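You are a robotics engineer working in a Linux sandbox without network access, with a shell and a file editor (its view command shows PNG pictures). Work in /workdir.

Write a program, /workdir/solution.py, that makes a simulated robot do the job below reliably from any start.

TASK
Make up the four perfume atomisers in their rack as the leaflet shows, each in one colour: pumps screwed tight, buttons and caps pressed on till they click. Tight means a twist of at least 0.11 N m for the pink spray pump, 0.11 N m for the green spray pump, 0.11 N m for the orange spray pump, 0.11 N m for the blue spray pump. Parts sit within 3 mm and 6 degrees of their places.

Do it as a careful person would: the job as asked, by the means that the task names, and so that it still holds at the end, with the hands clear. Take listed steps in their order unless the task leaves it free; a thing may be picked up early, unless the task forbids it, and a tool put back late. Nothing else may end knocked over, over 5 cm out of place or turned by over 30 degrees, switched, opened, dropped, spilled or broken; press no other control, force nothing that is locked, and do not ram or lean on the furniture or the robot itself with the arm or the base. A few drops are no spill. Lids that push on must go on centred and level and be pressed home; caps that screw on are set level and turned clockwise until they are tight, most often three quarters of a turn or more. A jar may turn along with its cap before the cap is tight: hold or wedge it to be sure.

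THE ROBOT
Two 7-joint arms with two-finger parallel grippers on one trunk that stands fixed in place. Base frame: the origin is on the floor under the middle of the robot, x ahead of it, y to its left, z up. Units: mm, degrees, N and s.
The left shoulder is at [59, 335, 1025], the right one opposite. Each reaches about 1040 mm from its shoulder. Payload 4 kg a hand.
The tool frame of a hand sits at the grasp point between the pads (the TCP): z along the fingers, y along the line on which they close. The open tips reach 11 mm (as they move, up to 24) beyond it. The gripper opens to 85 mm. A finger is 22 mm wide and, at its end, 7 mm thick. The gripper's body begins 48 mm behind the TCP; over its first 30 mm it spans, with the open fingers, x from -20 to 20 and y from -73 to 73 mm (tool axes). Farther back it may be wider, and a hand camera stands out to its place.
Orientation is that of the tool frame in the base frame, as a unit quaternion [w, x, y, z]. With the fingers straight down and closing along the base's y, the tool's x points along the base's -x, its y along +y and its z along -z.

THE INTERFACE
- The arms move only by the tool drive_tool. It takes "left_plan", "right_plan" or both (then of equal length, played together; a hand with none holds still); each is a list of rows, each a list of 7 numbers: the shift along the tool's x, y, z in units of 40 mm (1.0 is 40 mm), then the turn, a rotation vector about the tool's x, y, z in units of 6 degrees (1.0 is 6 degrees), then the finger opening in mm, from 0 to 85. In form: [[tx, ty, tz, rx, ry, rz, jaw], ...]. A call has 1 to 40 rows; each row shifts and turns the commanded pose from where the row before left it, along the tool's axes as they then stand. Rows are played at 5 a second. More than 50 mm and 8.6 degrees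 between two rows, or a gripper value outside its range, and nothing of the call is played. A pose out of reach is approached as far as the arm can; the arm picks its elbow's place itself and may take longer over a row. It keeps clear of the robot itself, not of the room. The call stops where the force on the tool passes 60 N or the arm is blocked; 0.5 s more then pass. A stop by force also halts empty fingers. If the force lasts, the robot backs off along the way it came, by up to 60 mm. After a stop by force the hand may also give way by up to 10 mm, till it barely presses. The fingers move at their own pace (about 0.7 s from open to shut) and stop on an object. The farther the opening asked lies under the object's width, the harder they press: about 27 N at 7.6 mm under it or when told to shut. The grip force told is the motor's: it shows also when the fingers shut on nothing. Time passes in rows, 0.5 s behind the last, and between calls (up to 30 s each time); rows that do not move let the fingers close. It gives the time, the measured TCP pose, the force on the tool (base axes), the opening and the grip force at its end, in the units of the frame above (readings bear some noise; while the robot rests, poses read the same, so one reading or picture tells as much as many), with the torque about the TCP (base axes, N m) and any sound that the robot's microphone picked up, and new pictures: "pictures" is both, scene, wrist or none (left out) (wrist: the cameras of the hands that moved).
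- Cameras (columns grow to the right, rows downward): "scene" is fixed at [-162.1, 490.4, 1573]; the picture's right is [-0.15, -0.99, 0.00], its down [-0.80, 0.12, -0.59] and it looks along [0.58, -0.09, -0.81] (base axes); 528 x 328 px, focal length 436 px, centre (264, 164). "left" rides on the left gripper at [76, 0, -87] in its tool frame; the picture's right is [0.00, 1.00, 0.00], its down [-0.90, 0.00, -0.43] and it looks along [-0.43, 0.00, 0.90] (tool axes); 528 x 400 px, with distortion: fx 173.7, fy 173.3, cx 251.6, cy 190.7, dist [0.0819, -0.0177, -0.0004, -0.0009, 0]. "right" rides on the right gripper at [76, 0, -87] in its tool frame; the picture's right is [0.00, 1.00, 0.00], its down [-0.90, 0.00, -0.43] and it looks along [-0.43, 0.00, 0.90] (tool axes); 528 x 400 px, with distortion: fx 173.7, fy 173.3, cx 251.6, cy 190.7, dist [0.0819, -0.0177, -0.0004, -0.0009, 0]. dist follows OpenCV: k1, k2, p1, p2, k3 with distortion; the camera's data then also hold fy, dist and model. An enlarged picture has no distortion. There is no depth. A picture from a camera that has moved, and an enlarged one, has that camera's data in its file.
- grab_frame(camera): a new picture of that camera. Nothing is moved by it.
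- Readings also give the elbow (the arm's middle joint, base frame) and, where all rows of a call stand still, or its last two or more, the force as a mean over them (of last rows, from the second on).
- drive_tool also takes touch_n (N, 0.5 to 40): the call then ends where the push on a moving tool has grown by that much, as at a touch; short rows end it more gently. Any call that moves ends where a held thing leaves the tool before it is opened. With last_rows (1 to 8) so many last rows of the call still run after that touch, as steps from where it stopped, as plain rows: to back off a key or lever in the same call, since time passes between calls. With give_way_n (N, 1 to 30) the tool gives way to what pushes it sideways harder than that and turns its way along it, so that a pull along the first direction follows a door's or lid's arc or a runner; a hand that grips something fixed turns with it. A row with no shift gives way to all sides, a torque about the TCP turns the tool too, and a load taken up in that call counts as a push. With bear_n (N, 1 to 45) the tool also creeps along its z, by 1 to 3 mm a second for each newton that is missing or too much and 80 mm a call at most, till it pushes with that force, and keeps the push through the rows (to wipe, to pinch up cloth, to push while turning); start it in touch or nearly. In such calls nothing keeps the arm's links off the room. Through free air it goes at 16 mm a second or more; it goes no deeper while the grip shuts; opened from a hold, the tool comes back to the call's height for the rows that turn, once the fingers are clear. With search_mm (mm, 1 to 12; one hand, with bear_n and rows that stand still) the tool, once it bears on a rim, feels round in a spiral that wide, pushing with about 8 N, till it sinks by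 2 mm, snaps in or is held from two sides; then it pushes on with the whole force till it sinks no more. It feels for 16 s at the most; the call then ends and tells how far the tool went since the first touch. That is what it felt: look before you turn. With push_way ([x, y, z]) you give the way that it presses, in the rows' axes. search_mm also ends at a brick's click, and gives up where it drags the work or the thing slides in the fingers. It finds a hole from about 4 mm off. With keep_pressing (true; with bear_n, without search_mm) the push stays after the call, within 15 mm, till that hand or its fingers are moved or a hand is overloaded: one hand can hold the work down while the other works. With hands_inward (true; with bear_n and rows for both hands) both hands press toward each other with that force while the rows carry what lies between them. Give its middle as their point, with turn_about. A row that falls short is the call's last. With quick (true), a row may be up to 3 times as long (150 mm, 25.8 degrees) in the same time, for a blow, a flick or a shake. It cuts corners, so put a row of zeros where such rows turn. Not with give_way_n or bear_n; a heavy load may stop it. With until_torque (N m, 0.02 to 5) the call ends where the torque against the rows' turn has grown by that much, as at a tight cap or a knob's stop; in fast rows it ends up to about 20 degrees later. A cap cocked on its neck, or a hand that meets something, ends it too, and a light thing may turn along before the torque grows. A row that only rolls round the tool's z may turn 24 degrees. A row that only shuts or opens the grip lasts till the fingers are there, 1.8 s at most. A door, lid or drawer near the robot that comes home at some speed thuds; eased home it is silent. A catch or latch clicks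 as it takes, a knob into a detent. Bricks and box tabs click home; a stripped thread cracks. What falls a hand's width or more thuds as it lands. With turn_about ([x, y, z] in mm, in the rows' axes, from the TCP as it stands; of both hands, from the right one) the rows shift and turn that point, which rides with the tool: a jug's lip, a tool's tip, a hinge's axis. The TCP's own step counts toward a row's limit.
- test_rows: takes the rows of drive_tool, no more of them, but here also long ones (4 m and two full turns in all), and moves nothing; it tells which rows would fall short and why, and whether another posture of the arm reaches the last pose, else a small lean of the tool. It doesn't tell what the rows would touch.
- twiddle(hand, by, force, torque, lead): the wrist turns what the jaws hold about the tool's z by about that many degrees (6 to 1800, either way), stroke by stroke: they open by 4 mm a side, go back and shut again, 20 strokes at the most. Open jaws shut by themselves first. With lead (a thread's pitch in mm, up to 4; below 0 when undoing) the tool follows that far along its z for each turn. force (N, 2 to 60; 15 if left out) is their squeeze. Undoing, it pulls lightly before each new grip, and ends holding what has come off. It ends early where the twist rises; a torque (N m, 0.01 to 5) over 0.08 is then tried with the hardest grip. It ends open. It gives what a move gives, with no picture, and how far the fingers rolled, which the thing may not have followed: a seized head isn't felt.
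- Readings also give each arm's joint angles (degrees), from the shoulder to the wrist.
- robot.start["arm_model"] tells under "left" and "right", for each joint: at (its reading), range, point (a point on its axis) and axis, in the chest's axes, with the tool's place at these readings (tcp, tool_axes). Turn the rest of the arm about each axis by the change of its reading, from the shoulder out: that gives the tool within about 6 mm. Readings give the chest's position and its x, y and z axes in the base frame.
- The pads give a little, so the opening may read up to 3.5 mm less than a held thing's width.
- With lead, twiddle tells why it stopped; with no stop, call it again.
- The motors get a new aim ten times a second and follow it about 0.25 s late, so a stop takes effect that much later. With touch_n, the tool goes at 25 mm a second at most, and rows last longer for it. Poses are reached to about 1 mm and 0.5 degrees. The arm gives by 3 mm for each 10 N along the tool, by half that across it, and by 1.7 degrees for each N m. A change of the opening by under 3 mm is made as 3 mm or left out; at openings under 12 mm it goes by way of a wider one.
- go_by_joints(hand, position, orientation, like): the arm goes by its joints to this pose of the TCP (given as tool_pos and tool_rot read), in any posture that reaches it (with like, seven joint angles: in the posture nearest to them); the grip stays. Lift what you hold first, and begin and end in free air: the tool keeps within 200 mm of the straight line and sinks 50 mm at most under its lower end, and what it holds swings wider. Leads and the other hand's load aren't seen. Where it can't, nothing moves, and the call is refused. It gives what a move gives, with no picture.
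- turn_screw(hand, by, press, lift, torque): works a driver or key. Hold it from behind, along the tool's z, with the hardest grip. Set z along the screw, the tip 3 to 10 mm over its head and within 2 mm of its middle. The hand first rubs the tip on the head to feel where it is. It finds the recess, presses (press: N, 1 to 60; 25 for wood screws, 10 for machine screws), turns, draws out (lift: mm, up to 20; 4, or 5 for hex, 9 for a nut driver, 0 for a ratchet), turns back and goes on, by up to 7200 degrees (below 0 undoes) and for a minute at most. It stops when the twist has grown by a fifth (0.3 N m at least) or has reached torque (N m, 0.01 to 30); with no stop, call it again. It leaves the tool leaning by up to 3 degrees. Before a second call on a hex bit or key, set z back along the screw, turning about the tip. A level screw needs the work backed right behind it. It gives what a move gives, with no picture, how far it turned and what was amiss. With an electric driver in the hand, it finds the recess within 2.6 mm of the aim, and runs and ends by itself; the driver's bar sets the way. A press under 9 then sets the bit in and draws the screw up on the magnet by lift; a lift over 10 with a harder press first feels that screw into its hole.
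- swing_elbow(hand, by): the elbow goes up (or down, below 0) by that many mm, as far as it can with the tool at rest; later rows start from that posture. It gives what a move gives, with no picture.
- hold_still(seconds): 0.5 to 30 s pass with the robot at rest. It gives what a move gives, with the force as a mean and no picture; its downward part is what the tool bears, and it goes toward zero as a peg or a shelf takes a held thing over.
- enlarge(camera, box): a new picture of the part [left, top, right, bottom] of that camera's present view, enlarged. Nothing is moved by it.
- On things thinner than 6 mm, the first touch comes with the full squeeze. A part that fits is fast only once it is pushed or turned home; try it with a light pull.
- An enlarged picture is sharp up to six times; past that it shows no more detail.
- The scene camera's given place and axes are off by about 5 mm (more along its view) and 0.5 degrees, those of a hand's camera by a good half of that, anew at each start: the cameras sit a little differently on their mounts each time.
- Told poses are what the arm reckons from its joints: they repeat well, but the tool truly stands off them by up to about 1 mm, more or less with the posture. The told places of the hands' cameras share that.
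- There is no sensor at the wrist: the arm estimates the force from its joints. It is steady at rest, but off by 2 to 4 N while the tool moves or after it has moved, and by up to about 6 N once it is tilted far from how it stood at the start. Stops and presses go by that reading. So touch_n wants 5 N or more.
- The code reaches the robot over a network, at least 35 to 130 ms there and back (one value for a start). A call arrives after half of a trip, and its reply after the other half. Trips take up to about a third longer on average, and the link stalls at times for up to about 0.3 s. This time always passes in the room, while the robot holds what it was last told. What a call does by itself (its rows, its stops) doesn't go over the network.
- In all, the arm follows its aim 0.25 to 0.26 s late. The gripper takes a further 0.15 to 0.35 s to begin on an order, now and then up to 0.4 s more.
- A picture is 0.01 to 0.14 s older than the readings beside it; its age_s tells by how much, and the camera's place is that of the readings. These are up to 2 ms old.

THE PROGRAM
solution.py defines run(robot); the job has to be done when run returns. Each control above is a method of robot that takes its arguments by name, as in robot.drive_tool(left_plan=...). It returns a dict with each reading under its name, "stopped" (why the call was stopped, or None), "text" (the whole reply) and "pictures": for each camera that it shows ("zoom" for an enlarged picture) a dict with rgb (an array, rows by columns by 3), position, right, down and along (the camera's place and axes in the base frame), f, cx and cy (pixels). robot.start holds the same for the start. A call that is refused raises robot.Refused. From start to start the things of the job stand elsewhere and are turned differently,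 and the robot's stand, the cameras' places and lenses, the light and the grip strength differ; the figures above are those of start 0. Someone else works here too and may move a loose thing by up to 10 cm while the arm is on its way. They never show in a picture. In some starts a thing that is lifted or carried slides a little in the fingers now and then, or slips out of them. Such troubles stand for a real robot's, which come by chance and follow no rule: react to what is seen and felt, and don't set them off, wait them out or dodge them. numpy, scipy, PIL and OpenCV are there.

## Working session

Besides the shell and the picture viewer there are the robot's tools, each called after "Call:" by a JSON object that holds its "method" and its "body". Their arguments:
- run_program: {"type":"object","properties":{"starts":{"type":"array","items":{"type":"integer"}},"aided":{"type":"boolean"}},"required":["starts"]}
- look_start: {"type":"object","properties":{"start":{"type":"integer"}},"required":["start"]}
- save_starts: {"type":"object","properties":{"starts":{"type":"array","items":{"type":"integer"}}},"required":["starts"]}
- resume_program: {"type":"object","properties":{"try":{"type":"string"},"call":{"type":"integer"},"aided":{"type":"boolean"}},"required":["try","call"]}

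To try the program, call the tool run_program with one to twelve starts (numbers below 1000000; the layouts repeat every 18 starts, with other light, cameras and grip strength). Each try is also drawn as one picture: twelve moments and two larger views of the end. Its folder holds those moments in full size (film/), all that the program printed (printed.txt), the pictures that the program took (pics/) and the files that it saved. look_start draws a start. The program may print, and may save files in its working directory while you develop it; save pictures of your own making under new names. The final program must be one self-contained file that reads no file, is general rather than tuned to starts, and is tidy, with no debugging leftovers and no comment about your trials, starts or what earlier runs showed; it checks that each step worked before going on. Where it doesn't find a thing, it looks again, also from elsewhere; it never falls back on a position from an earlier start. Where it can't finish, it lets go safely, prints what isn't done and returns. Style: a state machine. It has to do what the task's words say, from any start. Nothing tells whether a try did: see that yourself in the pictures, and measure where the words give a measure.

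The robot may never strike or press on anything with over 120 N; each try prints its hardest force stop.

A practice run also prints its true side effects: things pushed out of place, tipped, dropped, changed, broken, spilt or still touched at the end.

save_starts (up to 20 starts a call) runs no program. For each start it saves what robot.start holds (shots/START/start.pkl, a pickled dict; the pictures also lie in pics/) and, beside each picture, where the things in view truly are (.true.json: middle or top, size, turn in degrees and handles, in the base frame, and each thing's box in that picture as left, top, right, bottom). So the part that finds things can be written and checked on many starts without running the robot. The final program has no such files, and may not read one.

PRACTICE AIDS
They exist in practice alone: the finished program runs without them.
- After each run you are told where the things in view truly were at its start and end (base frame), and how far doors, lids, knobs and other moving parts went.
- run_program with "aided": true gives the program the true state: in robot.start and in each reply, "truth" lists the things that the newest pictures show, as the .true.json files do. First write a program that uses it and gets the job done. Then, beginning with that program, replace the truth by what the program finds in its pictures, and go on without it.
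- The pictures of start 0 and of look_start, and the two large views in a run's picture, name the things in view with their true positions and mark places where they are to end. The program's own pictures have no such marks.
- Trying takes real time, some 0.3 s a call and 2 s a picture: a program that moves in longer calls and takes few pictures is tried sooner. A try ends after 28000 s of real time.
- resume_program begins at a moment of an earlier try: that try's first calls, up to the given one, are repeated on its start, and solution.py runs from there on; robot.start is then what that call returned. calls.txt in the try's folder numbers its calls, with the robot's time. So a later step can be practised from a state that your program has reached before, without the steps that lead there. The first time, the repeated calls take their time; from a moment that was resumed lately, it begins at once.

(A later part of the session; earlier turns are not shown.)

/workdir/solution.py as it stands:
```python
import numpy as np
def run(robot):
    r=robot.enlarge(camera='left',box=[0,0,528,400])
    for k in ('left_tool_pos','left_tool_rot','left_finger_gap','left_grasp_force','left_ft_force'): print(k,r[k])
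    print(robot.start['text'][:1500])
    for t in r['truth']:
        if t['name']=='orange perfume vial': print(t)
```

View /workdir/dev/a.png

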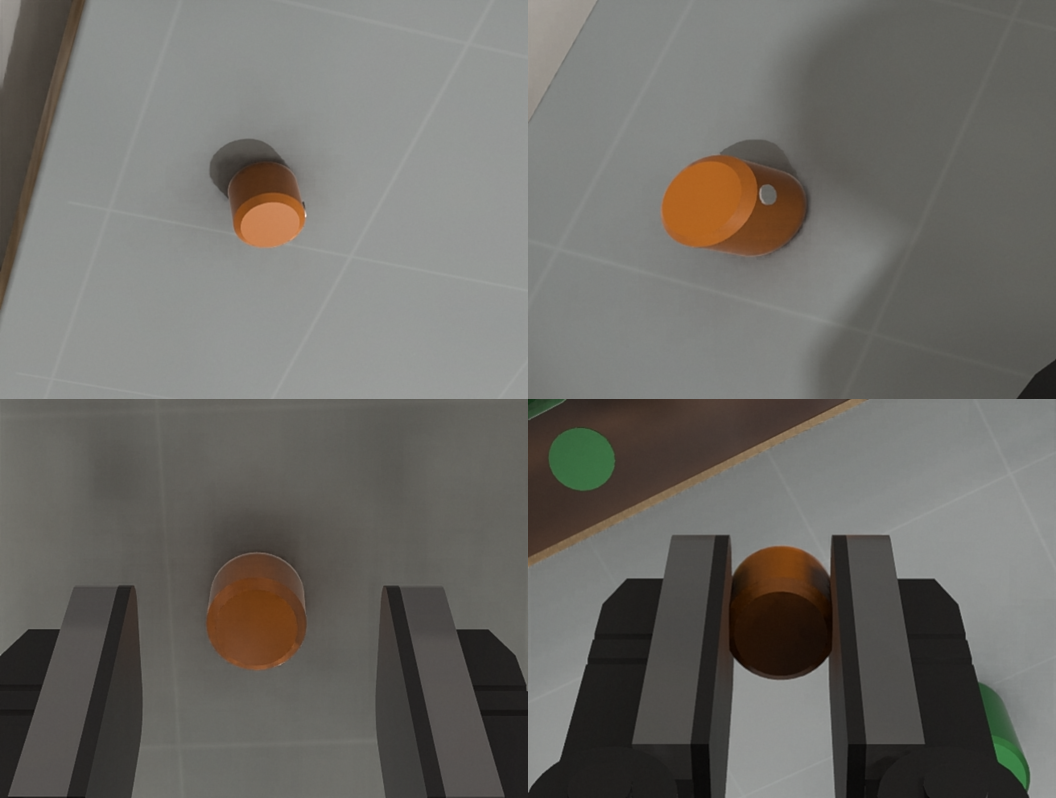

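```bash
cd /workdir; wc -l src/*; cat dev/build.sh; cat src/10_base*
```

```text
   123 src/10_base.py
   198 src/15_shapes.py
   235 src/20_arm.py
   139 src/30_view.py
   143 src/35_fit.py
    89 src/40_bench.py
   237 src/50_find.py
   140 src/60_pilot.py
   257 src/65_plan.py
   502 src/70_job.py
  2063 total
#!/bin/bash
cd /workdir; if [ -n "$1" ]; then cat src/*.py dev/devlib.py "$@" > solution.py; else cat src/*.py > solution.py; fi; python3 -m py_compile solution.py
"""Make up four perfume atomisers in their rack: vials, then pumps, then buttons, then caps.

Units are mm, degrees and newtons. A pose is a 4 x 4 matrix in the robot's base frame.
"""
import itertools
import math
from collections import Counter
from dataclasses import dataclass, replace
from enum import Enum, auto
from functools import cached_property, lru_cache

import cv2
import numpy as np
from scipy.ndimage import gaussian_filter1d, maximum_filter1d
from scipy.spatial.transform import Rotation

UP = np.array([0.0, 0.0, 1.0])


class Setback(Exception):
    """A step did not work; the state machine decides how to go on."""


TROUBLES = (Setback, ValueError, cv2.error)    # the last two can come from a picture that shows nothing of use


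# ---------------------------------------------------------------- geometry

def shift(x=0.0, y=0.0, z=0.0):
    pose = np.eye(4)
    pose[:3, 3] = x, y, z
    return pose


def turn(axis, degrees):
    i, j = {"x": (1, 2), "y": (2, 0), "z": (0, 1)}[axis]
    c, s = math.cos(math.radians(degrees)), math.sin(math.radians(degrees))
    pose = np.eye(4)
    pose[i, i], pose[i, j], pose[j, i], pose[j, j] = c, -s, s, c
    return pose


def twist(move):
    """The pose for three shifts and a rotation vector."""
    pose = shift(*move[:3])
    pose[:3, :3] = cv2.Rodrigues(np.radians(np.asarray(move[3:6], float)))[0]
    return pose


def inverse(pose):
    result = np.eye(4)
    result[:3, :3] = pose[:3, :3].T
    result[:3, 3] = -pose[:3, :3].T @ pose[:3, 3]
    return result


def apply(pose, points):
    return np.asarray(points, float) @ pose[:3, :3].T + pose[:3, 3]


def rotation_vector(matrix):
    return np.degrees(Rotation.from_matrix(matrix[:3, :3]).as_rotvec())


def unit(vectors):
    vectors = np.asarray(vectors, float)
    return vectors / np.maximum(np.linalg.norm(vectors, axis=-1, keepdims=True), 1e-9)


def heading(vector):
    return math.degrees(math.atan2(vector[1], vector[0]))


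def toward(degrees):
    return np.array([math.cos(math.radians(degrees)), math.sin(math.radians(degrees)), 0.0])


def wrap(degrees):
    return (degrees + 180.0) % 360.0 - 180.0


def angle_between(a, b):
    return math.degrees(math.acos(np.clip(unit(a) @ unit(b), -1.0, 1.0)))


def apart(a, b):
    """The level distance between two points."""
    return math.hypot(a[0] - b[0], a[1] - b[1])


def lifted(pose, height):
    return shift(z=height) @ pose


def at_height(pose, z):
    return lifted(pose, z - pose[2, 3])


def turned_about(point, degrees, pose):
    """The pose after a turn about the upright line through a point."""
    return shift(*point) @ turn("z", degrees) @ shift(*-point) @ pose


def hand_pose(point, yaw, lean):
    """Fingers down, camera toward `yaw`; `lean` swings the fingers toward `yaw` and the camera up."""
    return shift(*point) @ turn("z", yaw) @ turn("x", 180) @ turn("y", lean)


def hand_angles(pose):
    """The yaw and the lean of a hand."""
    yaw = heading(pose[:3, 1]) + 90.0
    return yaw, math.degrees(math.atan2(pose[:3, 2] @ toward(yaw), -pose[2, 2]))


def between(start, end, step=30.0, spin=0.0):
    """Evenly spaced poses from after `start` up to `end`, which turn by `spin` about the vertical on the way."""
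    offset = end[:3, 3] - start[:3, 3]
    tilt = rotation_vector(inverse(start) @ turn("z", -spin) @ end)
    count = max(1, math.ceil(max(np.linalg.norm(offset) / step, math.hypot(spin, *tilt) / 7.5) - 1e-6))
    return [shift(*offset * share) @ turned_about(start[:3, 3], spin * share, start) @ twist([0, 0, 0, *tilt * share])
            for share in np.arange(1, count + 1) / count]
```

```bash
cd /workdir; cat src/70_job*
```

```text
# ---------------------------------------------------------------- the job

MOST_SETBACKS = 8
MOST_LOOKS = 16
SURVEYS = (((-330, 0, 330), -130), ((430, 150, -150, -430), -30), ((-480, -240, 0, 240, 480), -190))    # x and y
THREAD_PITCH = 2.0
THREAD_TURN = 1100.0    # after this angle a pump has run down its thread
TIGHT_TORQUE = 0.25     # well over the 0.11 N m asked for, and over the noise of the reading
MISSING, ASKEW, HIGH = "it isn't in its place", "it doesn't face the front", "it isn't screwed down"


class State(Enum):
    FIND_RACK = auto()
    CALIBRATE = auto()
    MEASURE_RACK = auto()
    SURVEY = auto()
    CHOOSE = auto()
    SEEK = auto()
    FACE = auto()
    PICK = auto()
    SET_DOWN = auto()
    INSERT = auto()
    SCREW = auto()
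    PRESS = auto()
    CHECK = auto()
    RECOVER = auto()
    FINISH = auto()


FASTENINGS = {VIAL: State.CHECK, PUMP: State.SCREW, BUTTON: State.PRESS, CAP: State.PRESS}


@dataclass(eq=False)
class Step:
    """One part that has to go into the rack."""

    kind: Kind
    colour: str
    setbacks: int = 0
    looks: int = 0
    trouble: str = "it was not begun"
    turned: float = 0.0           # how far a pump has been screwed
    fastened: bool = False        # whether it has resisted the turn, or clicked
    top_way: np.ndarray = None    # where the top of a part points that was laid down


class Job:
    """The state machine: each state has a method of its name, which returns the next state."""

    def __init__(self, robot):
        readings = dict(robot.start)
        self.robot = robot
        self.arms = [Arm(robot, side, readings) for side in ("left", "right")]
        self.bench = Bench(np.eye(4))
        self.pilot = Pilot(self.arms, self.bench)
        self.planner = Planner(self.pilot, self.bench)
        self.steps = [Step(kind, colour) for kind in KINDS for colour in COLOURS]
        self.step = self.steps[0]
        self.flaws = {}
        self.rack_guesses = []
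        self.surveys = 0
        self.part = None        # the part of the present step, once it is found
        self.transfer = None    # its trip, while a hand holds it

    def run(self):
        state = State.FIND_RACK
        while state is not None:
            try:
                state = getattr(self, state.name.lower())()
            except TROUBLES as setback:
                print(f"{self.step.colour} {self.step.kind.name}, {state.name}: {setback}")
                self.step.setbacks += 1
                self.step.trouble = str(setback)
                state = State.RECOVER

    def choose(self):
        """Take up the next step in the leaflet's order; one that gives trouble waits for the others of its kind."""
        lost = {step.colour for step in self.steps if step.setbacks >= MOST_SETBACKS or step.looks >= MOST_LOOKS}
        steps = [step for step in self.steps if step.colour not in lost]
        if not steps:
            return State.FINISH
        self.step = min(steps, key=lambda step: (KINDS.index(step.kind), step.setbacks // 3))
        if not self.bench.colours:
            return State.FIND_RACK
        self.part = next((part for part in self.bench.atomiser(self.step.colour) if part.kind is self.step.kind), None)
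        return State.SEEK if self.part is None else State.CHECK

    # ------------------------------------------------------------ getting to know the bench

    def look(self, points, offset):
        """Bring a camera to an offset, in the board's axes, from some points; returns its arm."""
        arm = self.pilot.look_from(points, self.bench.pose[:3, :3] @ offset)
        if arm is None:
            raise Setback("no camera gets to see it")
        return arm

    def guess_rack(self):
        """Poses at which the board may lie: where the cameras seem to show it, then all round the hands."""
        views = [View(self.robot.start["pictures"]["scene"])]
        views += [arm.view_of(arm.pose[:3, 3], math.inf) for arm in self.arms]
        guesses = sorted((guess for view in views for guess in guess_racks(view)), key=lambda guess: -guess[0])
        ahead = heading(np.add(self.robot.start["left_tool_pos"], self.robot.start["right_tool_pos"]))
        return [pose for _, pose in guesses[:1]] + [turn("z", ahead + angle - 90) @ shift(0, 680, USUAL_BOARD_HEIGHT)
                                                    for angle in (0, 25, -25, 50, -50)]

    def find_rack(self):
        """Look from high up at the next place where the rack may be."""
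        self.rack_guesses = self.rack_guesses or self.guess_rack()
        self.bench.pose = self.rack_guesses.pop(0)
        middle = apply(self.bench.pose, [0, RACK.y, RACK.top])
        view = self.look([middle], [0, -100, 330]).view_of(middle, 240.0)
        score, pose = max(guess_racks(view), key=lambda guess: guess[0], default=(0.0, None))
        if score < 5.2:
            raise Setback("the rack was not found")
        self.bench.pose = pose
        return State.CALIBRATE

    def calibrate(self):
        """Find how each camera sits on its hand, from two clear pictures of the finger tips."""
        for arm in sorted(self.arms, key=lambda arm: arm not in self.pilot.out):
            for pose in self.pilot.over_plain_board(arm):
                if len(arm.camera_errors) < 2:
                    self.pilot.travel(arm, pose)
                    error = camera_offset(arm.view_of(apply(arm.pose, [0, 0, -5]), 48.0))
                    arm.camera_errors += [] if error is None else [arm.camera_error + error]
        return State.MEASURE_RACK

    def measure_rack(self):
        """Take the rack's place, height and colours from close by."""
        bench = self.bench
        middle = apply(bench.pose, [0, RACK.y, RACK.top])
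        dots = apply(bench.pose, [[dot.x, dot.y - 8.0, dot.top] for dot in DOTS])
        view = self.look(dots, [0, 0, 215]).view_of(middle, 105.0)
        pose = slide_onto_edges(view, DOTS + RIMS, bench.pose, 9.0)
        pose, support = fit(view, DOTS + RIMS, pose, shift(*middle), [5, 5, 10, 0, 0, 2], (3.0, 2.0, 1.2, 0.8, 0.8))
        colours = dot_colours(view, pose)
        if support < 0.5 or colours is None:
            raise Setback("the rack doesn't show clearly")
        bench.pose, bench.colours = pose, colours
        self.steps = [Step(kind, colour) for kind in KINDS for colour in colours]
        return State.SURVEY

    def survey(self):
        """Look over the whole board, from other places each time."""
        places, eye_y = SURVEYS[self.surveys % len(SURVEYS)]
        self.surveys += 1
        for x in places:
            point = apply(self.bench.pose, [x, -20, 0])
            arm = self.pilot.look_from([point], self.bench.pose[:3, :3] @ [0, eye_y + 20, 370])
            if arm is not None:
                take_in(arm.view_of(point, 225.0), self.bench)
        return State.CHOOSE

    # ------------------------------------------------------------ finding a part

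    def seek(self):
        """Look closely at where the part was last seen, or at a doubtful thing of its colour."""
        step, bench = self.step, self.bench
        step.looks += 1
        step.trouble = "it was not found"
        doubtful = [part for part in bench.loose
                    if part.colour == step.colour and part.detail < 3.0 and part.score < 0.75]
        guess = bench.find(step.colour, step.kind) or min(doubtful, key=lambda part: part.score, default=None)
        if guess is None:
            return State.SURVEY
        try:
            arm = self.look([guess.middle], 175.0 * UP)
        finally:
            bench.forget(guess)
        take_in(arm.view_of(guess.middle, 125.0), bench)
        near = [part for part in bench.loose if part.colour == step.colour and apart(part.middle, guess.middle) < 35.0]
        for part in near:
            bench.forget(part)
        take_in(arm.view_of(near[-1].middle if near else guess.middle, 42.0), bench)
        self.part = bench.find(step.colour, step.kind)
        found = self.part is not None and self.part.detail > 3.0 and apart(self.part.middle, guess.middle) < 45.0
        return State.FACE if found else State.CHOOSE

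    def face(self):
        """Find out which end of a lying part is its top, or where a standing part has its label or nozzle."""
        part, step = self.part, self.step
        if part.stance == LYING and len(part.kind.coloured) == 1:
            if step.top_way is not None:
                backward = part.pose[:3, 2] @ step.top_way < 0
            else:
                backward = part.kind is BUTTON and points_backward(self.pilot.out[0].view_of(part.middle, 20.0), part)
            part.pose = reversed_pose(part) if backward else part.pose
        elif part.stance == UPRIGHT and part.kind.mark:
            front = self.find_front(part)
            part.faced = front is not None
            part.pose = part.pose @ turn("z", front or 0.0)
        return State.PICK

    def find_front(self, part):
        """Look at a standing part from its sides; returns the turn from its pose to its true front, or None."""
        turns = list(range(0, 360, 90 if part.kind is VIAL else 4))
        unseen, others = set(turns), self.bench.obstacles([part])
        found, least_slant = None, 180.0
        mark = apply(part.pose, [0, 0, part.kind.mark[0]])
        offsets = [130.0 * toward(heading(-part.pose[:3, 1]) + angle) + 155.0 * UP for angle in range(0, 360, 15)]
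        for _ in range(12):
            eye = (self.pilot.out[0].pose @ CAMERA)[:3, 3]
            wanted = sorted(unseen) if found is None else [found - 30, found, found + 30]
            worth = [len(open_sides(part, mark + offset, wanted, others)) / len(wanted) for offset in offsets]
            best = max(range(len(offsets)), key=lambda i: worth[i] - apart(mark + offsets[i], eye) / 3000)
            offset = offsets.pop(best)
            if not worth[best]:
                break
            if self.pilot.vantage(self.pilot.out[0], [mark], offset) is None:
                continue
            view = self.pilot.look_from([mark], offset).view_of(part.middle, 0.7 * part.kind.height)
            seen = found_again(view, part, others)
            shown = open_sides(seen, view.eye, turns, others)
            unseen -= set(shown)
            angle = find_mark(view, seen, shown)
            slant = 180.0 if angle is None else abs(wrap(heading(-part.pose[:3, 1]) + angle - heading(offset)))
            if slant < least_slant:
                found, least_slant = angle, slant
                if part.kind is VIAL or slant < 40.0:
                    break
            elif found is not None or len(unseen) <= 1:
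                break
        if part.kind is BUTTON:
            return found if least_slant < 55.0 else None
        return unseen.pop() if found is None and len(unseen) == 1 else found

    # ------------------------------------------------------------ carrying

    def pick(self):
        """Take the part, after a last look at it from just above."""
        part, bench = self.part, self.bench
        transfer = self.planner.plan(part, 5.0 + 2.0 * self.step.setbacks)
        arm = transfer.arm
        arm.jaw = transfer.opening
        self.pilot.travel(arm, transfer.hover, then=self.planner.carries(transfer))
        view = arm.view_of(part.middle, 0.6 * part.kind.height + 10.0)
        part.pose = found_again(view, part, bench.obstacles([part])).pose

        arm.line(transfer.hover)
        if arm.lower(transfer.pick, 4.0, 9.0) > 4.5:
            raise Setback("the fingers met something")
        arm.grip(0.0)
        if not arm.holds(transfer.width):
            raise Setback(f"the fingers closed to {arm.gap:.0f} mm")

        bench.forget(part)
        self.transfer = transfer
        along, _, deep = (inverse(arm.pose) @ transfer.pick)[:3, 3]    # across, the pads have centred it
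        transfer.held = shift(along, 0.0, deep) @ transfer.held
        arm.line(lifted(arm.aim, 45.0 if part.kind is PUMP and part.stance == UPRIGHT else 20.0), 8.0)
        return State.INSERT if transfer.final else State.SET_DOWN

    def feel_hold(self):
        if not self.transfer.arm.holds(self.transfer.width):
            raise Setback("it is no longer in the fingers")

    def check_hold(self):
        """Make sure that the part is still held, and see where it sits in the fingers."""
        self.feel_hold()
        transfer, kind = self.transfer, self.part.kind
        middle = apply(transfer.arm.pose @ transfer.held, [0, 0, kind.height / 2])
        transfer.held = seen_in_hand(transfer.arm.view_of(middle, 0.6 * kind.height + 12.0), kind, transfer.held)

    def let_go(self):
        """Open the fingers and lift them off the part."""
        arm, opening = self.transfer.arm, self.transfer.opening
        self.transfer = None
        arm.grip(opening)
        arm.line(lifted(arm.aim, 35.0), 12.0)

    def set_down(self):
        """Put the part on the board, from where it can be taken in a handier way."""
        transfer, part = self.transfer, self.part
        arm = transfer.arm
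        self.pilot.travel(arm, lifted(transfer.put, 18.0), transfer.load, [[transfer.put]])
        self.check_hold()
        arm.line(lifted(transfer.put, 8.0), 10.0)
        if arm.lower(lifted(transfer.put, -1.0), 1.5, 6.0) > 6.0:
            raise Setback("something is in its way")
        part.pose, part.faced = transfer.goal, False
        self.step.top_way = part.pose[:3, 2] if part.stance == LYING else None
        self.bench.loose.append(part)
        self.let_go()
        return State.CHOOSE

    def sight_pocket(self, arm, blockers=()):
        """The level shift from where the present step's atomiser, or its empty pocket, is known to where it shows."""
        bench, colour = self.bench, self.step.colour
        pocket, parts = bench.pocket(colour), bench.atomiser(colour)
        if parts:
            view = arm.view_of(apply(pocket, [0, 0, VIAL.height]), 32.0)
            move, support = locate_stack(view, parts, [*blockers, (RACK, bench.pose)])
        else:
            index = bench.colours.index(colour)
            view = arm.view_of(apply(pocket, [0, -10, VIAL.meets]), 42.0)
            move, support = locate(view, [RIMS[index], DOTS[index]], bench.pose, blockers)
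        if support < 0.3:
            raise Setback("its place in the rack doesn't look as it should")
        return shift(*(move @ pocket - pocket)[:3, 3])

    def insert(self):
        """Look at the part and at its place in the rack, and feed it in; a miss gets a second try."""
        transfer, kind = self.transfer, self.part.kind
        arm, seat = transfer.arm, transfer.goal
        arm.sounds = ""
        for search in (3.0, 5.0):
            outlook = stood_back(transfer.put, kind.overhead)
            self.pilot.travel(arm, outlook, transfer.load, [between(outlook, transfer.put)])
            self.check_hold()
            transfer.goal = self.sight_pocket(arm, [(solid, arm.pose @ transfer.held) for solid in kind.solids]) @ seat
            if self.feed(search):
                self.note_fitted()
                if kind in (VIAL, PUMP):
                    self.let_go()
                return FASTENINGS[kind]
        raise Setback("it doesn't go in")

    def feed(self, search):
        """Bring the held part down onto its place, feeling for the way in if it sticks; returns whether it went in."""
        transfer, kind = self.transfer, self.part.kind
        arm, put = transfer.arm, transfer.put
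        arm.move(between(arm.aim, lifted(put, kind.overhead), 15.0)
                 + between(lifted(put, kind.overhead), lifted(put, kind.meets + 6.0), 6.0))
        if kind.fits < kind.meets and arm.lower(lifted(put, kind.fits + 6.0), 4.0, 6.0) > 3.0:
            return False
        for height in (4.5, 3.0):
            miss = (arm.pose @ transfer.held - transfer.goal)[:2, 3]
            arm.play([at_height(shift(*-miss) @ arm.aim, put[2, 3] + kind.fits + height)])
        rest = at_height(arm.aim, put[2, 3] + kind.rests)
        above = arm.lower(lifted(rest, -1.0), 2.0, 6.0) - 1.0
        self.feel_hold()
        if above > 2.0 and not arm.clicked:
            arm.press(7.0, search_mm=search)
            above = arm.pose[2, 3] - rest[2, 3]
        return above <= (kind.fits - kind.rests) / 2 or arm.clicked

    def note_fitted(self):
        self.bench.fitted.append(self.part)
        self.step.turned, self.step.fastened = 0.0, self.part.kind is VIAL
        self.part.pose = self.expected_pose()

    def expected_pose(self):
        """The pose of the present step's part in the rack, by how far it has been fastened."""
        step = self.step
        proud = 0.0 if step.fastened else max(step.kind.rests - THREAD_PITCH * step.turned / 360, 0.0)
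        return self.bench.pocket(step.colour) @ shift(z=step.kind.seat + proud)

    # ------------------------------------------------------------ fastening

    def screw(self):
        """Run the pump down its thread in a light grip, then turn it in a firm one until it has resisted twice."""
        step = self.step
        arm, middle, stroke = self.planner.wrench(step.colour)
        axis = self.bench.pocket(step.colour)[:3, 3]
        sweep = [turned_about(axis, angle, middle) for angle in np.linspace(stroke / 2, -stroke / 2, 9)]
        arm.jaw = 35.0
        self.pilot.travel(arm, stood_back(middle, 55.0), then=[sweep[4::-1] + sweep + sweep[::-1]])
        error = self.sight_pocket(arm)
        axis, first = apply(error, axis), error @ lifted(sweep[0], 1.0)
        arm.line(lifted(first, 40.0))
        if arm.lower(first, 4.0, 9.0) > 4.5:
            raise Setback("the fingers met something")

        resisted = 0
        for _ in range(math.ceil(2 * THREAD_TURN / stroke)):
            firm = step.turned > THREAD_TURN
            arm.grip(0.0 if firm else 2 * PUMP.radius - 5.0)
            if not arm.holds(2 * PUMP.radius):
                raise Setback(f"the fingers closed to {arm.gap:.0f} mm")
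            stopped = arm.play([lifted(turned_about(axis, -angle, first), -THREAD_PITCH * angle / 360)
                                for angle in np.linspace(0, stroke, 25 if firm else 13)[1:]],
                               **{"until_torque": TIGHT_TORQUE} if firm else {})
            turned = wrap(hand_angles(first)[0] - hand_angles(arm.pose)[0])
            step.turned += turned
            resisted += firm and bool(stopped) and turned < stroke / 2
            arm.grip(35.0)
            if resisted == 2:
                step.fastened = True
                arm.line(lifted(arm.aim, 40.0), 12.0)
                return State.CHECK
            way_back = np.linspace(turned, 0, 2 + int(abs(turned) / 8.3))
            arm.move([turned_about(axis, -angle, first) for angle in way_back])
        raise Setback("it turns without getting tight")

    def press(self):
        """Press a button or cap on till it clicks: in the grip if it is still held, else with the finger tips."""
        if self.transfer is not None:
            self.step.fastened = self.transfer.arm.press_till_click()
            self.let_go()
            return State.CHECK
        arm, middle, _ = self.planner.wrench(self.step.colour)
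        top = apply(self.part.pose, [0, 0, self.part.kind.height])
        push = hand_pose(top, *hand_angles(middle)) @ shift(z=-tip_reach(0.0))
        arm.jaw, arm.sounds = 0.0, ""
        self.pilot.travel(arm, stood_back(push, 50.0))
        push = self.sight_pocket(arm) @ push
        arm.line(lifted(push, 20.0))
        home = abs(arm.lower(lifted(push, -5.0), 2.0, 6.0) - 5.0) < 3.0    # then it may have clicked unheard
        self.step.fastened = arm.press_till_click() or home
        if not self.step.fastened:
            raise Setback("it doesn't click")
        arm.line(lifted(arm.aim, 30.0), 12.0)
        return State.CHECK

    def fault_seen(self, offset):
        """What a look from an offset shows to be wrong with the part in the rack, or None."""
        part, bench = self.part, self.bench
        view = self.look([part.middle], offset).view_of(part.middle, 40.0)
        rack, below = [(RACK, bench.pose)], [other for other in bench.atomiser(part.colour) if other is not part]
        move, support = locate_stack(view, below + [part], rack)
        seen = replace(part, pose=move @ part.pose)
        rivals = {MISSING: below}
        if part.kind is PUMP and self.step.fastened:
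            rivals[HIGH] = below + [replace(part, pose=lifted(part.pose, PUMP.rests))]
        supports = {fault: locate_stack(view, parts, rack)[1] if parts else 0.0 for fault, parts in rivals.items()}
        if support < max(supports.values()) - 0.07:
            return max(supports, key=supports.get)
        if support < 0.3 or colour_share(view, seen) < 0.3:
            return MISSING
        if part.kind is BUTTON:
            settle(view, seen)
        angle = find_mark(view, seen, [0] if part.kind is VIAL else range(-20, 21, 4)) if part.kind.mark else 0.0
        return ASKEW if angle is None or abs(angle) > 6.0 else None

    def check(self):
        """Look at the atomiser from the front; a fault counts only if it shows from a second side too."""
        part, bench, step = self.part, self.bench, self.step
        part.pose = self.expected_pose()
        fault = self.fault_seen([0, -120, 160]) and self.fault_seen([50, -110, 160])
        if fault == ASKEW and part.kind is BUTTON:    # on the stem it can't be turned any more
            self.flaws[str(part)] = fault
        elif fault == HIGH:
            step.turned, step.fastened = 0.0, False
            raise Setback(fault)
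        elif fault:
            bench.fitted.remove(part)
            bench.loose.append(part)
            raise Setback(fault)
        if not step.fastened:
            return FASTENINGS[part.kind]
        self.steps.remove(step)
        return State.CHOOSE

    # ------------------------------------------------------------ ending

    def recover(self):
        """Put down what is held, and get the hands into free air."""
        for arm, action in itertools.product(self.pilot.out, (self.carry_back, self.put_down, self.rise)):
            try:
                arm.rest()
                arm.aim = arm.pose
                action(arm)
            except TROUBLES as setback:
                print(setback)
        self.transfer = None
        return State.CHOOSE

    def is_carried(self):
        return self.transfer is not None and self.part not in self.bench.fitted

    def carry_back(self, arm):
        if self.is_carried() and arm.holds(self.transfer.width):
            self.check_hold()
            self.pilot.travel(arm, lifted(self.transfer.pick, 48.0), self.transfer.load, [[self.transfer.pick]])

    def put_down(self, arm):
        """Lower a held part till it touches, and note where it is to be looked for."""
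        if not self.is_carried():
            return
        transfer, part, bench = self.transfer, self.part, self.bench
        if arm.holds(transfer.width):
            level = transfer.pick[2, 3] - 1.0
            if arm.lower(at_height(arm.aim, level), 3.0, 6.0) > 4.5 and part.kind is PUMP and part.stance == UPRIGHT:
                arm.press(7.0, search_mm=5.0)    # its tube has missed the hole in the stand
                arm.lower(at_height(arm.aim, level), 3.0, 6.0)
        pose = arm.pose @ transfer.held
        if transfer.final and apart(pose[:3, 3], transfer.goal[:3, 3]) < 8.0:
            self.note_fitted()
        else:
            part.pose, part.faced = set_on(part.kind, pose, bench.under(pose[:3, 3])), False
            bench.loose.append(part)

    @staticmethod
    def rise(arm):
        arm.grip(min(max(arm.gap + 10.0, arm.jaw), OPEN))
        arm.line(lifted(arm.aim, 40.0), 12.0)

    def finish(self):
        for arm in list(self.pilot.out):
            try:
                self.pilot.park(arm)
            except TROUBLES as setback:
                print(setback)
        self.flaws.update({f"{step.colour} {step.kind.name}": step.trouble for step in self.steps})
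        for name, trouble in self.flaws.items():
            print(f"Not done: the {name}; {trouble}.")
        if not self.flaws:
            print("All four atomisers are made up.")


def run(robot):
    Job(robot).run()
```

```bash
cd /workdir; cat src/15_shapes* src/20_arm*
```

```text
# ---------------------------------------------------------------- shapes

@dataclass(eq=False)
class Solid:
    """A prism along z with a rounded rectangle for its section and bevelled ends."""

    half_x: float
    half_y: float
    corner: float
    bottom: float
    top: float
    bevel: float = 0.0
    x: float = 0.0
    y: float = 0.0

    def __post_init__(self):
        angles = np.radians(np.arange(0, 360, 10) + 5.0)
        outward = np.column_stack([np.cos(angles), np.sin(angles)])
        core = np.sign(outward) * [self.half_x - self.corner, self.half_y - self.corner] + [self.x, self.y]
        rings = ((self.bottom, self.bevel), (self.bottom + self.bevel, 0.0),
                 (self.top - self.bevel, 0.0), (self.top, self.bevel))
        self.cloud = np.vstack([np.column_stack([core + outward * (self.corner - inset), np.full(len(core), z)])
                                for z, inset in rings])
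        self.corners = np.array(list(itertools.product(*zip(self.cloud.min(axis=0), self.cloud.max(axis=0)))))

    def raised(self, height):
        return replace(self, bottom=self.bottom + height, top=self.top + height)

    def side_distance(self, points):
        flat = np.abs(points[..., :2] - [self.x, self.y]) - [self.half_x - self.corner, self.half_y - self.corner]
        return np.linalg.norm(np.maximum(flat, 0), axis=-1) + np.minimum(flat.max(axis=-1), 0) - self.corner

    def distance(self, points):
        """Signed distance of points that are given in the solid's frame."""
        side = self.side_distance(points)
        end = np.abs(points[..., 2] - (self.top + self.bottom) / 2) - (self.top - self.bottom) / 2
        return np.hypot(np.maximum(side, 0), np.maximum(end, 0)) + np.minimum(np.maximum(side, end), 0)


def cylinder(radius, bottom, top, bevel=0.0, x=0.0, y=0.0):
    return Solid(radius, radius, radius, bottom, top, bevel, x, y)


def block(half_x, half_y, bottom, top, x=0.0, y=0.0):
    return Solid(half_x, half_y, 0.5, bottom, top, 0.0, x, y)


@dataclass(eq=False)
class Kind:
    """A kind of part. Its origin lies in the middle of its bottom, its front faces -y."""

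    name: str
    coloured: list
    white: list
    pinch: float          # the height at which the fingers take it
    seat: float           # the height, over the vial's bottom, at which it ends
    meets: float          # how far over its seat it first meets what takes it
    fits: float           # how far over its seat the close fit begins
    rests: float = 0.0    # how far over its seat it rests until it is fastened
    mark: tuple = ()      # height and half size of the label or nozzle on its front
    flats: range = range(0, 360, 15)    # the turns from its front at which it sits still between two pads

    @property
    def solids(self):
        return self.coloured + self.white

    @property
    def radius(self):
        return self.coloured[0].half_x

    @property
    def height(self):
        return self.coloured[-1].top

    @cached_property
    def cloud(self):
        return np.vstack([solid.cloud for solid in self.solids])

    @property
    def shown(self):
        """The solids that show well in a picture."""
        return self.coloured + self.white[:1]

    @property
    def overhead(self):
        """A height over its seat at which it passes its like in the other pockets."""
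        return max(np.ptp(self.cloud[:, 2]) + 25.0, self.meets + 30.0)


VIAL = Kind("vial", [Solid(13.9, 13.9, 2.0, 0.0, 50.3, 2.0), cylinder(8.5, 50.3, 60.0, 0.3)], [],
            pinch=40.0, seat=0.0, meets=18.0, fits=18.0, mark=(33.5, 7.5), flats=range(0, 360, 90))
PUMP = Kind("pump", [cylinder(12.5, 0.0, 15.0, 1.0), cylinder(9.0, 15.0, 23.0, 0.5)],
            [cylinder(2.0, 23.0, 31.0, 0.4), cylinder(3.0, -10.0, 0.0), cylinder(1.5, -40.0, -10.0)],
            pinch=10.0, seat=50.3, meets=49.7, fits=9.7, rests=5.7)
BUTTON = Kind("button", [cylinder(6.35, 0.0, 11.0, 0.8)], [],
              pinch=9.0, seat=75.0, meets=6.3, fits=6.3, rests=1.0, mark=(8.0, 0.7), flats=range(9, 360, 18))
CAP = Kind("cap", [cylinder(12.4, 0.0, 27.0, 0.8)], [],
           pinch=18.0, seat=65.3, meets=20.7, fits=8.0, rests=2.0)
NOZZLE = cylinder(1.4, 0.0, 0.4)    # stands out of a button's front
KINDS = (VIAL, PUMP, BUTTON, CAP)    # in the leaflet's order
UPRIGHT, LYING, INVERTED = 0, 90, 180    # a part's stance is the angle of its axis from the vertical


@dataclass(eq=False)
class Part:
    colour: str
    kind: Kind
    pose: np.ndarray
    score: float = 1.0       # how well it matched the picture
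    detail: float = 0.0      # the pixels for each millimetre in that picture
    faced: bool = False      # whether the pose tells where its front is

    def __str__(self):
        return f"{self.colour} {self.kind.name}"

    @property
    def middle(self):
        return apply(self.pose, [0, 0, self.kind.height / 2])

    @property
    def stance(self):
        return 90 * round(angle_between(self.pose[:3, 2], UP) / 90)

    @property
    def bodies(self):
        return [(solid, self.pose) for solid in self.kind.solids]

    @property
    def clouds(self):
        return [apply(self.pose, solid.cloud) for solid in self.kind.coloured]


def resting(kind, stance, point, yaw):
    """The pose of a part that rests on a point; if it lies, its top points toward `yaw`."""
    height = kind.radius if stance == LYING else kind.height / 2
    return shift(*point) @ shift(z=height) @ turn("z", yaw) @ turn("y", stance) @ shift(z=-kind.height / 2)


def reversed_pose(part):
    """The pose at which a part fills the same space with its ends swapped."""
    return part.pose @ shift(z=part.kind.height) @ turn("x", 180)


CAMERA = shift(76, 0, -87) @ turn("y", -25.5) @ turn("z", 90)    # in the tool frame
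PAD = Solid(11.0, 19.0, 5.0, 0.0, 6.5)
PINCH = 16.0    # how far beyond the tool's centre the pads take a part
OPEN = 85.0


def tip_reach(gap):
    """How far the finger tips stand beyond the tool's centre at this opening."""
    return math.sqrt(57.5 ** 2 - (gap / 2 - 5.7) ** 2) - 33.0


def pad_clouds(gap):
    x, along, out = PAD.cloud.T
    return [np.column_stack([x, side * (gap / 2 + out), along - PAD.half_y + tip_reach(gap)]) for side in (1, -1)]


def finger_sections(gap):
    """Sections of a finger from its tip to the gripper's body: half width, inner y, outer y and z."""
    half, tip = gap / 2, tip_reach(gap)
    return np.array([(11, half, half + 7.5, tip), (11, half, half + 8, tip - 5), (12, half, half + 15, tip - 7),
                     (12, half, half + 15, tip - 35), (17, half, half + 32, tip - 39),
                     (20, max(half - 15, 0), half / 3 + 60, -47), (20, 0, half / 3 + 60, -48), (20, 0, 73, -80)])


def finger_clouds(gap):
    """Convex pieces, in the tool frame, that cover the fingers."""
    rings = [np.array([[x, y, z] for x in (-width, width) for y in (inner, outer)])
             for width, inner, outer, z in finger_sections(gap)]
    return [np.vstack(pair) * [1, side, 1] for pair in zip(rings, rings[1:]) for side in (1, -1)]


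def grid(xs, ys, zs, spacing):
    """Points that fill a box which is given by three ranges."""
    axes = [np.linspace(low, high, math.ceil(abs(high - low) / spacing) + 1) for low, high in (xs, ys, zs)]
    return np.array(list(itertools.product(*axes)))


@lru_cache(maxsize=None)
def hand_cloud(gap):
    """Points, in the tool frame, on everything of a hand that could hit something."""
    pieces, sections = [], finger_sections(gap)
    for near, far in zip(sections, sections[1:]):
        for width, inner, outer, z in np.linspace(near, far, math.ceil((near[3] - far[3]) / 9), endpoint=False):
            pieces += [grid((-width, width), (side * inner, side * outer), (z, z), 11.0) for side in (1, -1)]
    pieces += [grid((40, 104), (-17, 17), (-80, -118), 13.0), grid((-55, -30), (-17, 17), (-78, -118), 13.0)]
    for radius, z in [(41, -80), (41, -98), (41, -120)] + [(55, z) for z in range(-150, -380, -25)]:
        pieces.append(np.array([radius * toward(angle) + [0, 0, z] for angle in range(0, 360, 20)]))
    return np.vstack(pieces)


def moving_hand(gap, opening):
    """The same for a hand whose fingers move on the way."""
    return np.vstack([hand_cloud(width) for width in {round(width) for width in np.linspace(gap, opening, 3)}])


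# ---------------------------------------------------------------- arms

ROW_UNITS = np.array([40.0, 40.0, 40.0, 6.0, 6.0, 6.0])


class Chain:
    """Kinematics of one arm, built from the robot's own arm model."""

    ELBOW_SWINGS = (-50, -35, -20, 0, 20, 35, 50)

    def __init__(self, model, chest):
        points = np.array(model["point"], float)
        axes = unit(model["axis"])
        tool = shift(*model["tcp"])
        tool[:3, :3] = Rotation.from_matrix(np.array(model["tool_axes"], float).T).as_matrix()
        for i, reading in enumerate(model["at"]):
            back = shift(*points[i]) @ twist([0, 0, 0, *(-axes[i] * reading)]) @ shift(*-points[i])
            points[i + 1:] = apply(back, points[i + 1:])
            axes[i + 1:] = axes[i + 1:] @ back[:3, :3].T
            tool = back @ tool
        self.points, self.axes, self.tool = points + chest, axes, shift(*chest) @ tool
        self.limits = np.array(model["range"], float)
        self.limits[3, 1] += 6.0    # the elbow's bend follows from the pose, so it needs no room for doubt
        self.signs = np.sign(axes.sum(axis=1))
        self.shoulder = np.array([*self.points[0, :2], self.points[1, 2]])
        self.upper = points[3, 2] - points[1, 2]
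        self.fore = points[5, 2] - points[3, 2]
        self.hand = tool[2, 3] - points[5, 2]

    def forward(self, joints):
        """The tool's pose and the Jacobian."""
        rotation, origin = np.eye(3), np.zeros(3)
        axes, points = np.empty((7, 3)), np.empty((7, 3))
        for i, angle in enumerate(np.radians(joints)):
            axes[i], points[i] = rotation @ self.axes[i], rotation @ self.points[i] + origin
            step = cv2.Rodrigues(axes[i] * angle)[0]
            rotation, origin = step @ rotation, step @ (origin - points[i]) + points[i]
        pose = np.eye(4)
        pose[:3, :3], pose[:3, 3] = rotation @ self.tool[:3, :3], rotation @ self.tool[:3, 3] + origin
        return pose, np.vstack([np.cross(axes, pose[:3, 3] - points).T, axes.T])

    def wrist(self, pose):
        return pose[:3, 3] - self.hand * pose[:3, 2]

    def slack(self, pose):
        """How much farther the arm could stretch, or fold, at a tool pose."""
        span = math.dist(self.wrist(pose), self.shoulder)
        return min(self.upper + self.fore - span, span - 275.0)

    def margin(self, joints, jacobian=None):
        """Roughly the degrees to the nearest joint limit, singular posture or hanging elbow."""
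        jacobian = self.forward(joints)[1] if jacobian is None else jacobian
        weakest = np.linalg.svd(jacobian / np.array([[500.0]] * 3 + [[1.0]] * 3), compute_uv=False)[-1]
        return min((joints - self.limits[:, 0]).min(), (self.limits[:, 1] - joints).min(),
                   300.0 * weakest - 5.0, 100.0 - abs(joints[1]))

    def postures(self, pose):
        """Approximate elbow-up joint angles for a pose, the most comfortable first."""
        if self.slack(pose) < 2.0:
            return []
        reach = self.wrist(pose) - self.shoulder
        span, along = np.linalg.norm(reach), unit(reach)
        foot = (self.upper ** 2 - self.fore ** 2 + span ** 2) / (2 * span)
        above = unit(UP - along * along[2])
        found = []
        for swing in self.ELBOW_SWINGS:
            out = cv2.Rodrigues(along * math.radians(swing))[0] @ above
            elbow = along * foot + out * math.sqrt(self.upper ** 2 - foot ** 2)
            frame, angles = np.eye(3), []
            for link, sense in ((elbow, np.sign(elbow[:2] @ reach[:2])), (reach - elbow, 1), (pose[:3, 2], 1)):
                local = frame.T @ link
                angles += [heading(sense * local), sense * angle_between(local, UP)]
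                frame = frame @ (turn("z", angles[-2]) @ turn("y", angles[-1]))[:3, :3]
            angles.append(heading((frame.T @ pose[:3, :3] @ self.tool[:3, :3].T)[:, 0]))
            joints = np.array(angles) * self.signs
            margin = self.margin(joints)
            if margin > 3.0:
                found.append((min(margin, 20.0) - 0.25 * abs(swing), joints))
        return [joints for _, joints in sorted(found, key=lambda item: -item[0])]

    def follow(self, joints, poses):
        """The joints after the controller has tracked these poses, and their least margin on the way."""
        joints, least = np.array(joints, float), 90.0
        for goal in poses:
            for _ in range(2):
                pose, jacobian = self.forward(joints)
                spin = cv2.Rodrigues(goal[:3, :3] @ pose[:3, :3].T)[0].ravel()
                error = np.concatenate([goal[:3, 3] - pose[:3, 3], spin])
                joints += np.degrees(jacobian.T @ np.linalg.solve(jacobian @ jacobian.T + 1e-9 * np.eye(6), error))
            least = min(least, self.margin(joints, jacobian))
            if least < -10.0:
                break
        return joints, least


class Arm:
    """One arm with its gripper and camera; keeps track of the pose that it was last told."""

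    def __init__(self, robot, side, readings):
        self.robot, self.side, self.readings = robot, side, readings
        self.chain = Chain(robot.start["arm_model"][side], np.array(robot.start["chest position"], float))
        self.aim = self.pose
        self.jaw = min(OPEN, self.gap)
        self.camera_errors = []
        self.sounds = ""

    def read(self, name):
        return self.readings[f"{self.side}_{name}"]

    @property
    def pose(self):
        w, x, y, z = self.read("tool_rot")
        pose = shift(*self.read("tool_pos"))
        pose[:3, :3] = Rotation.from_quat([x, y, z, w]).as_matrix()
        return pose

    @property
    def joints(self):
        return np.array(self.read("joint angles"), float)

    @property
    def gap(self):
        return float(self.read("finger_gap"))

    @property
    def clicked(self):
        return "snap" in self.sounds

    @property
    def camera_error(self):
        return np.median(self.camera_errors, axis=0) if self.camera_errors else np.zeros(3)

    def call(self, control, **arguments):
        try:
            reply = getattr(self.robot, control)(**arguments)
        except self.robot.Refused as refusal:
            raise Setback(f"{control} was refused: {refusal}") from refusal
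        self.readings.update(reply)
        self.sounds += "".join(line for line in reply["text"].splitlines() if line.startswith("heard"))
        return reply

    def play(self, poses, **options):
        """Play one row for each pose. Returns why the arm stopped, or None."""
        for first in range(0, len(poses), 40):
            rows = []
            for pose in poses[first:first + 40]:
                step = inverse(self.aim) @ pose
                move = np.r_[step[:3, 3].round(1), rotation_vector(step).round(2)]    # the controller's resolution
                rows.append([*(move / ROW_UNITS).tolist(), float(self.jaw)])
                self.aim = self.aim @ twist(move)
            stopped = self.call("drive_tool", **{f"{self.side}_plan": rows}, **options)["stopped"]
            if stopped:
                self.aim = self.pose
                return stopped
        return None

    def move(self, poses):
        """Play poses through free air, and check that the hand arrived."""
        stopped = self.play(poses)
        if stopped:
            raise Setback(f"the {self.side} arm was stopped: {stopped}")
        if self.is_off(2.5, 1.0):
            self.rest()
        if self.is_off(2.5, 1.0):
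            self.aim = self.pose
            if self.play(between(self.aim, poses[-1])) or self.is_off(3.0, 1.5):
                self.aim = self.pose
                raise Setback(f"the {self.side} arm fell short")

    def line(self, pose, step=30.0):
        self.move(between(self.aim, pose, step))

    def lower(self, pose, step, touch):
        """Go down to a pose until something is touched; returns by how much the hand stayed above it."""
        self.play(between(self.aim, pose, step), touch_n=touch)
        return self.pose[2, 3] - pose[2, 3]

    def press(self, force, **options):
        """Press straight down with a force."""
        self.play([self.aim] * 8, bear_n=force, push_way=(-UP @ self.aim[:3, :3]).tolist(), **options)
        self.aim = self.pose

    def press_till_click(self):
        """Press harder and harder, unless something gives way without a click."""
        lowest = self.pose[2, 3] - 4.0
        for force in (14.0, 22.0, 30.0):
            self.press(force)
            if self.clicked or self.pose[2, 3] < lowest:
                break
        return self.clicked

    def is_off(self, length, angle):
        error = inverse(self.aim) @ self.pose
        return np.linalg.norm(error[:3, 3]) > length or np.linalg.norm(rotation_vector(error)) > angle

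    def swing(self, pose, joints):
        """Go by the joints to a pose, in a chosen posture."""
        x, y, z, w = Rotation.from_matrix(pose[:3, :3]).as_quat().tolist()
        reply = self.call("go_by_joints", hand=self.side, position=pose[:3, 3].tolist(),
                          orientation=[w, x, y, z], like=np.asarray(joints).tolist())
        self.aim = pose
        if reply["stopped"] or self.is_off(2.0, 1.0):
            self.aim = self.pose
        if reply["stopped"]:
            raise Setback(f"the {self.side} arm was stopped: {reply['stopped']}")

    def grip(self, opening):
        self.jaw = opening
        self.play([self.aim])

    def holds(self, width):
        return self.jaw < self.gap and -4.0 < self.gap - width < 2.5

    def rest(self, seconds=0.5):
        self.call("hold_still", seconds=seconds)

    def view(self, box):
        """An enlarged picture of a part of the hand camera's view."""
        picture = self.call("enlarge", camera=self.side, box=[int(round(v)) for v in box])["pictures"]["zoom"]
        return View(picture, self)

    def view_of(self, point, radius):
        """An enlarged picture that shows everything within `radius` of a point."""
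        lens = self.robot.start["pictures"][self.side]
        x, y, depth = apply(inverse(self.pose @ CAMERA), point)
        square = (x * x + y * y) / depth ** 2
        scale = lens["f"] * (1 + lens["dist"][0] * square + lens["dist"][1] * square ** 2) / depth
        rows, columns = lens["rgb"].shape[:2]
        height = np.clip(scale * radius * math.sqrt(1 + square), rows / 12, rows / 2)
        width = height * columns / rows
        u = np.clip(lens["cx"] + scale * x, width, columns - width)
        v = np.clip(lens["cy"] + scale * y, height, rows - height)
        return self.view([u - width, v - height, u + width, v + height])
```

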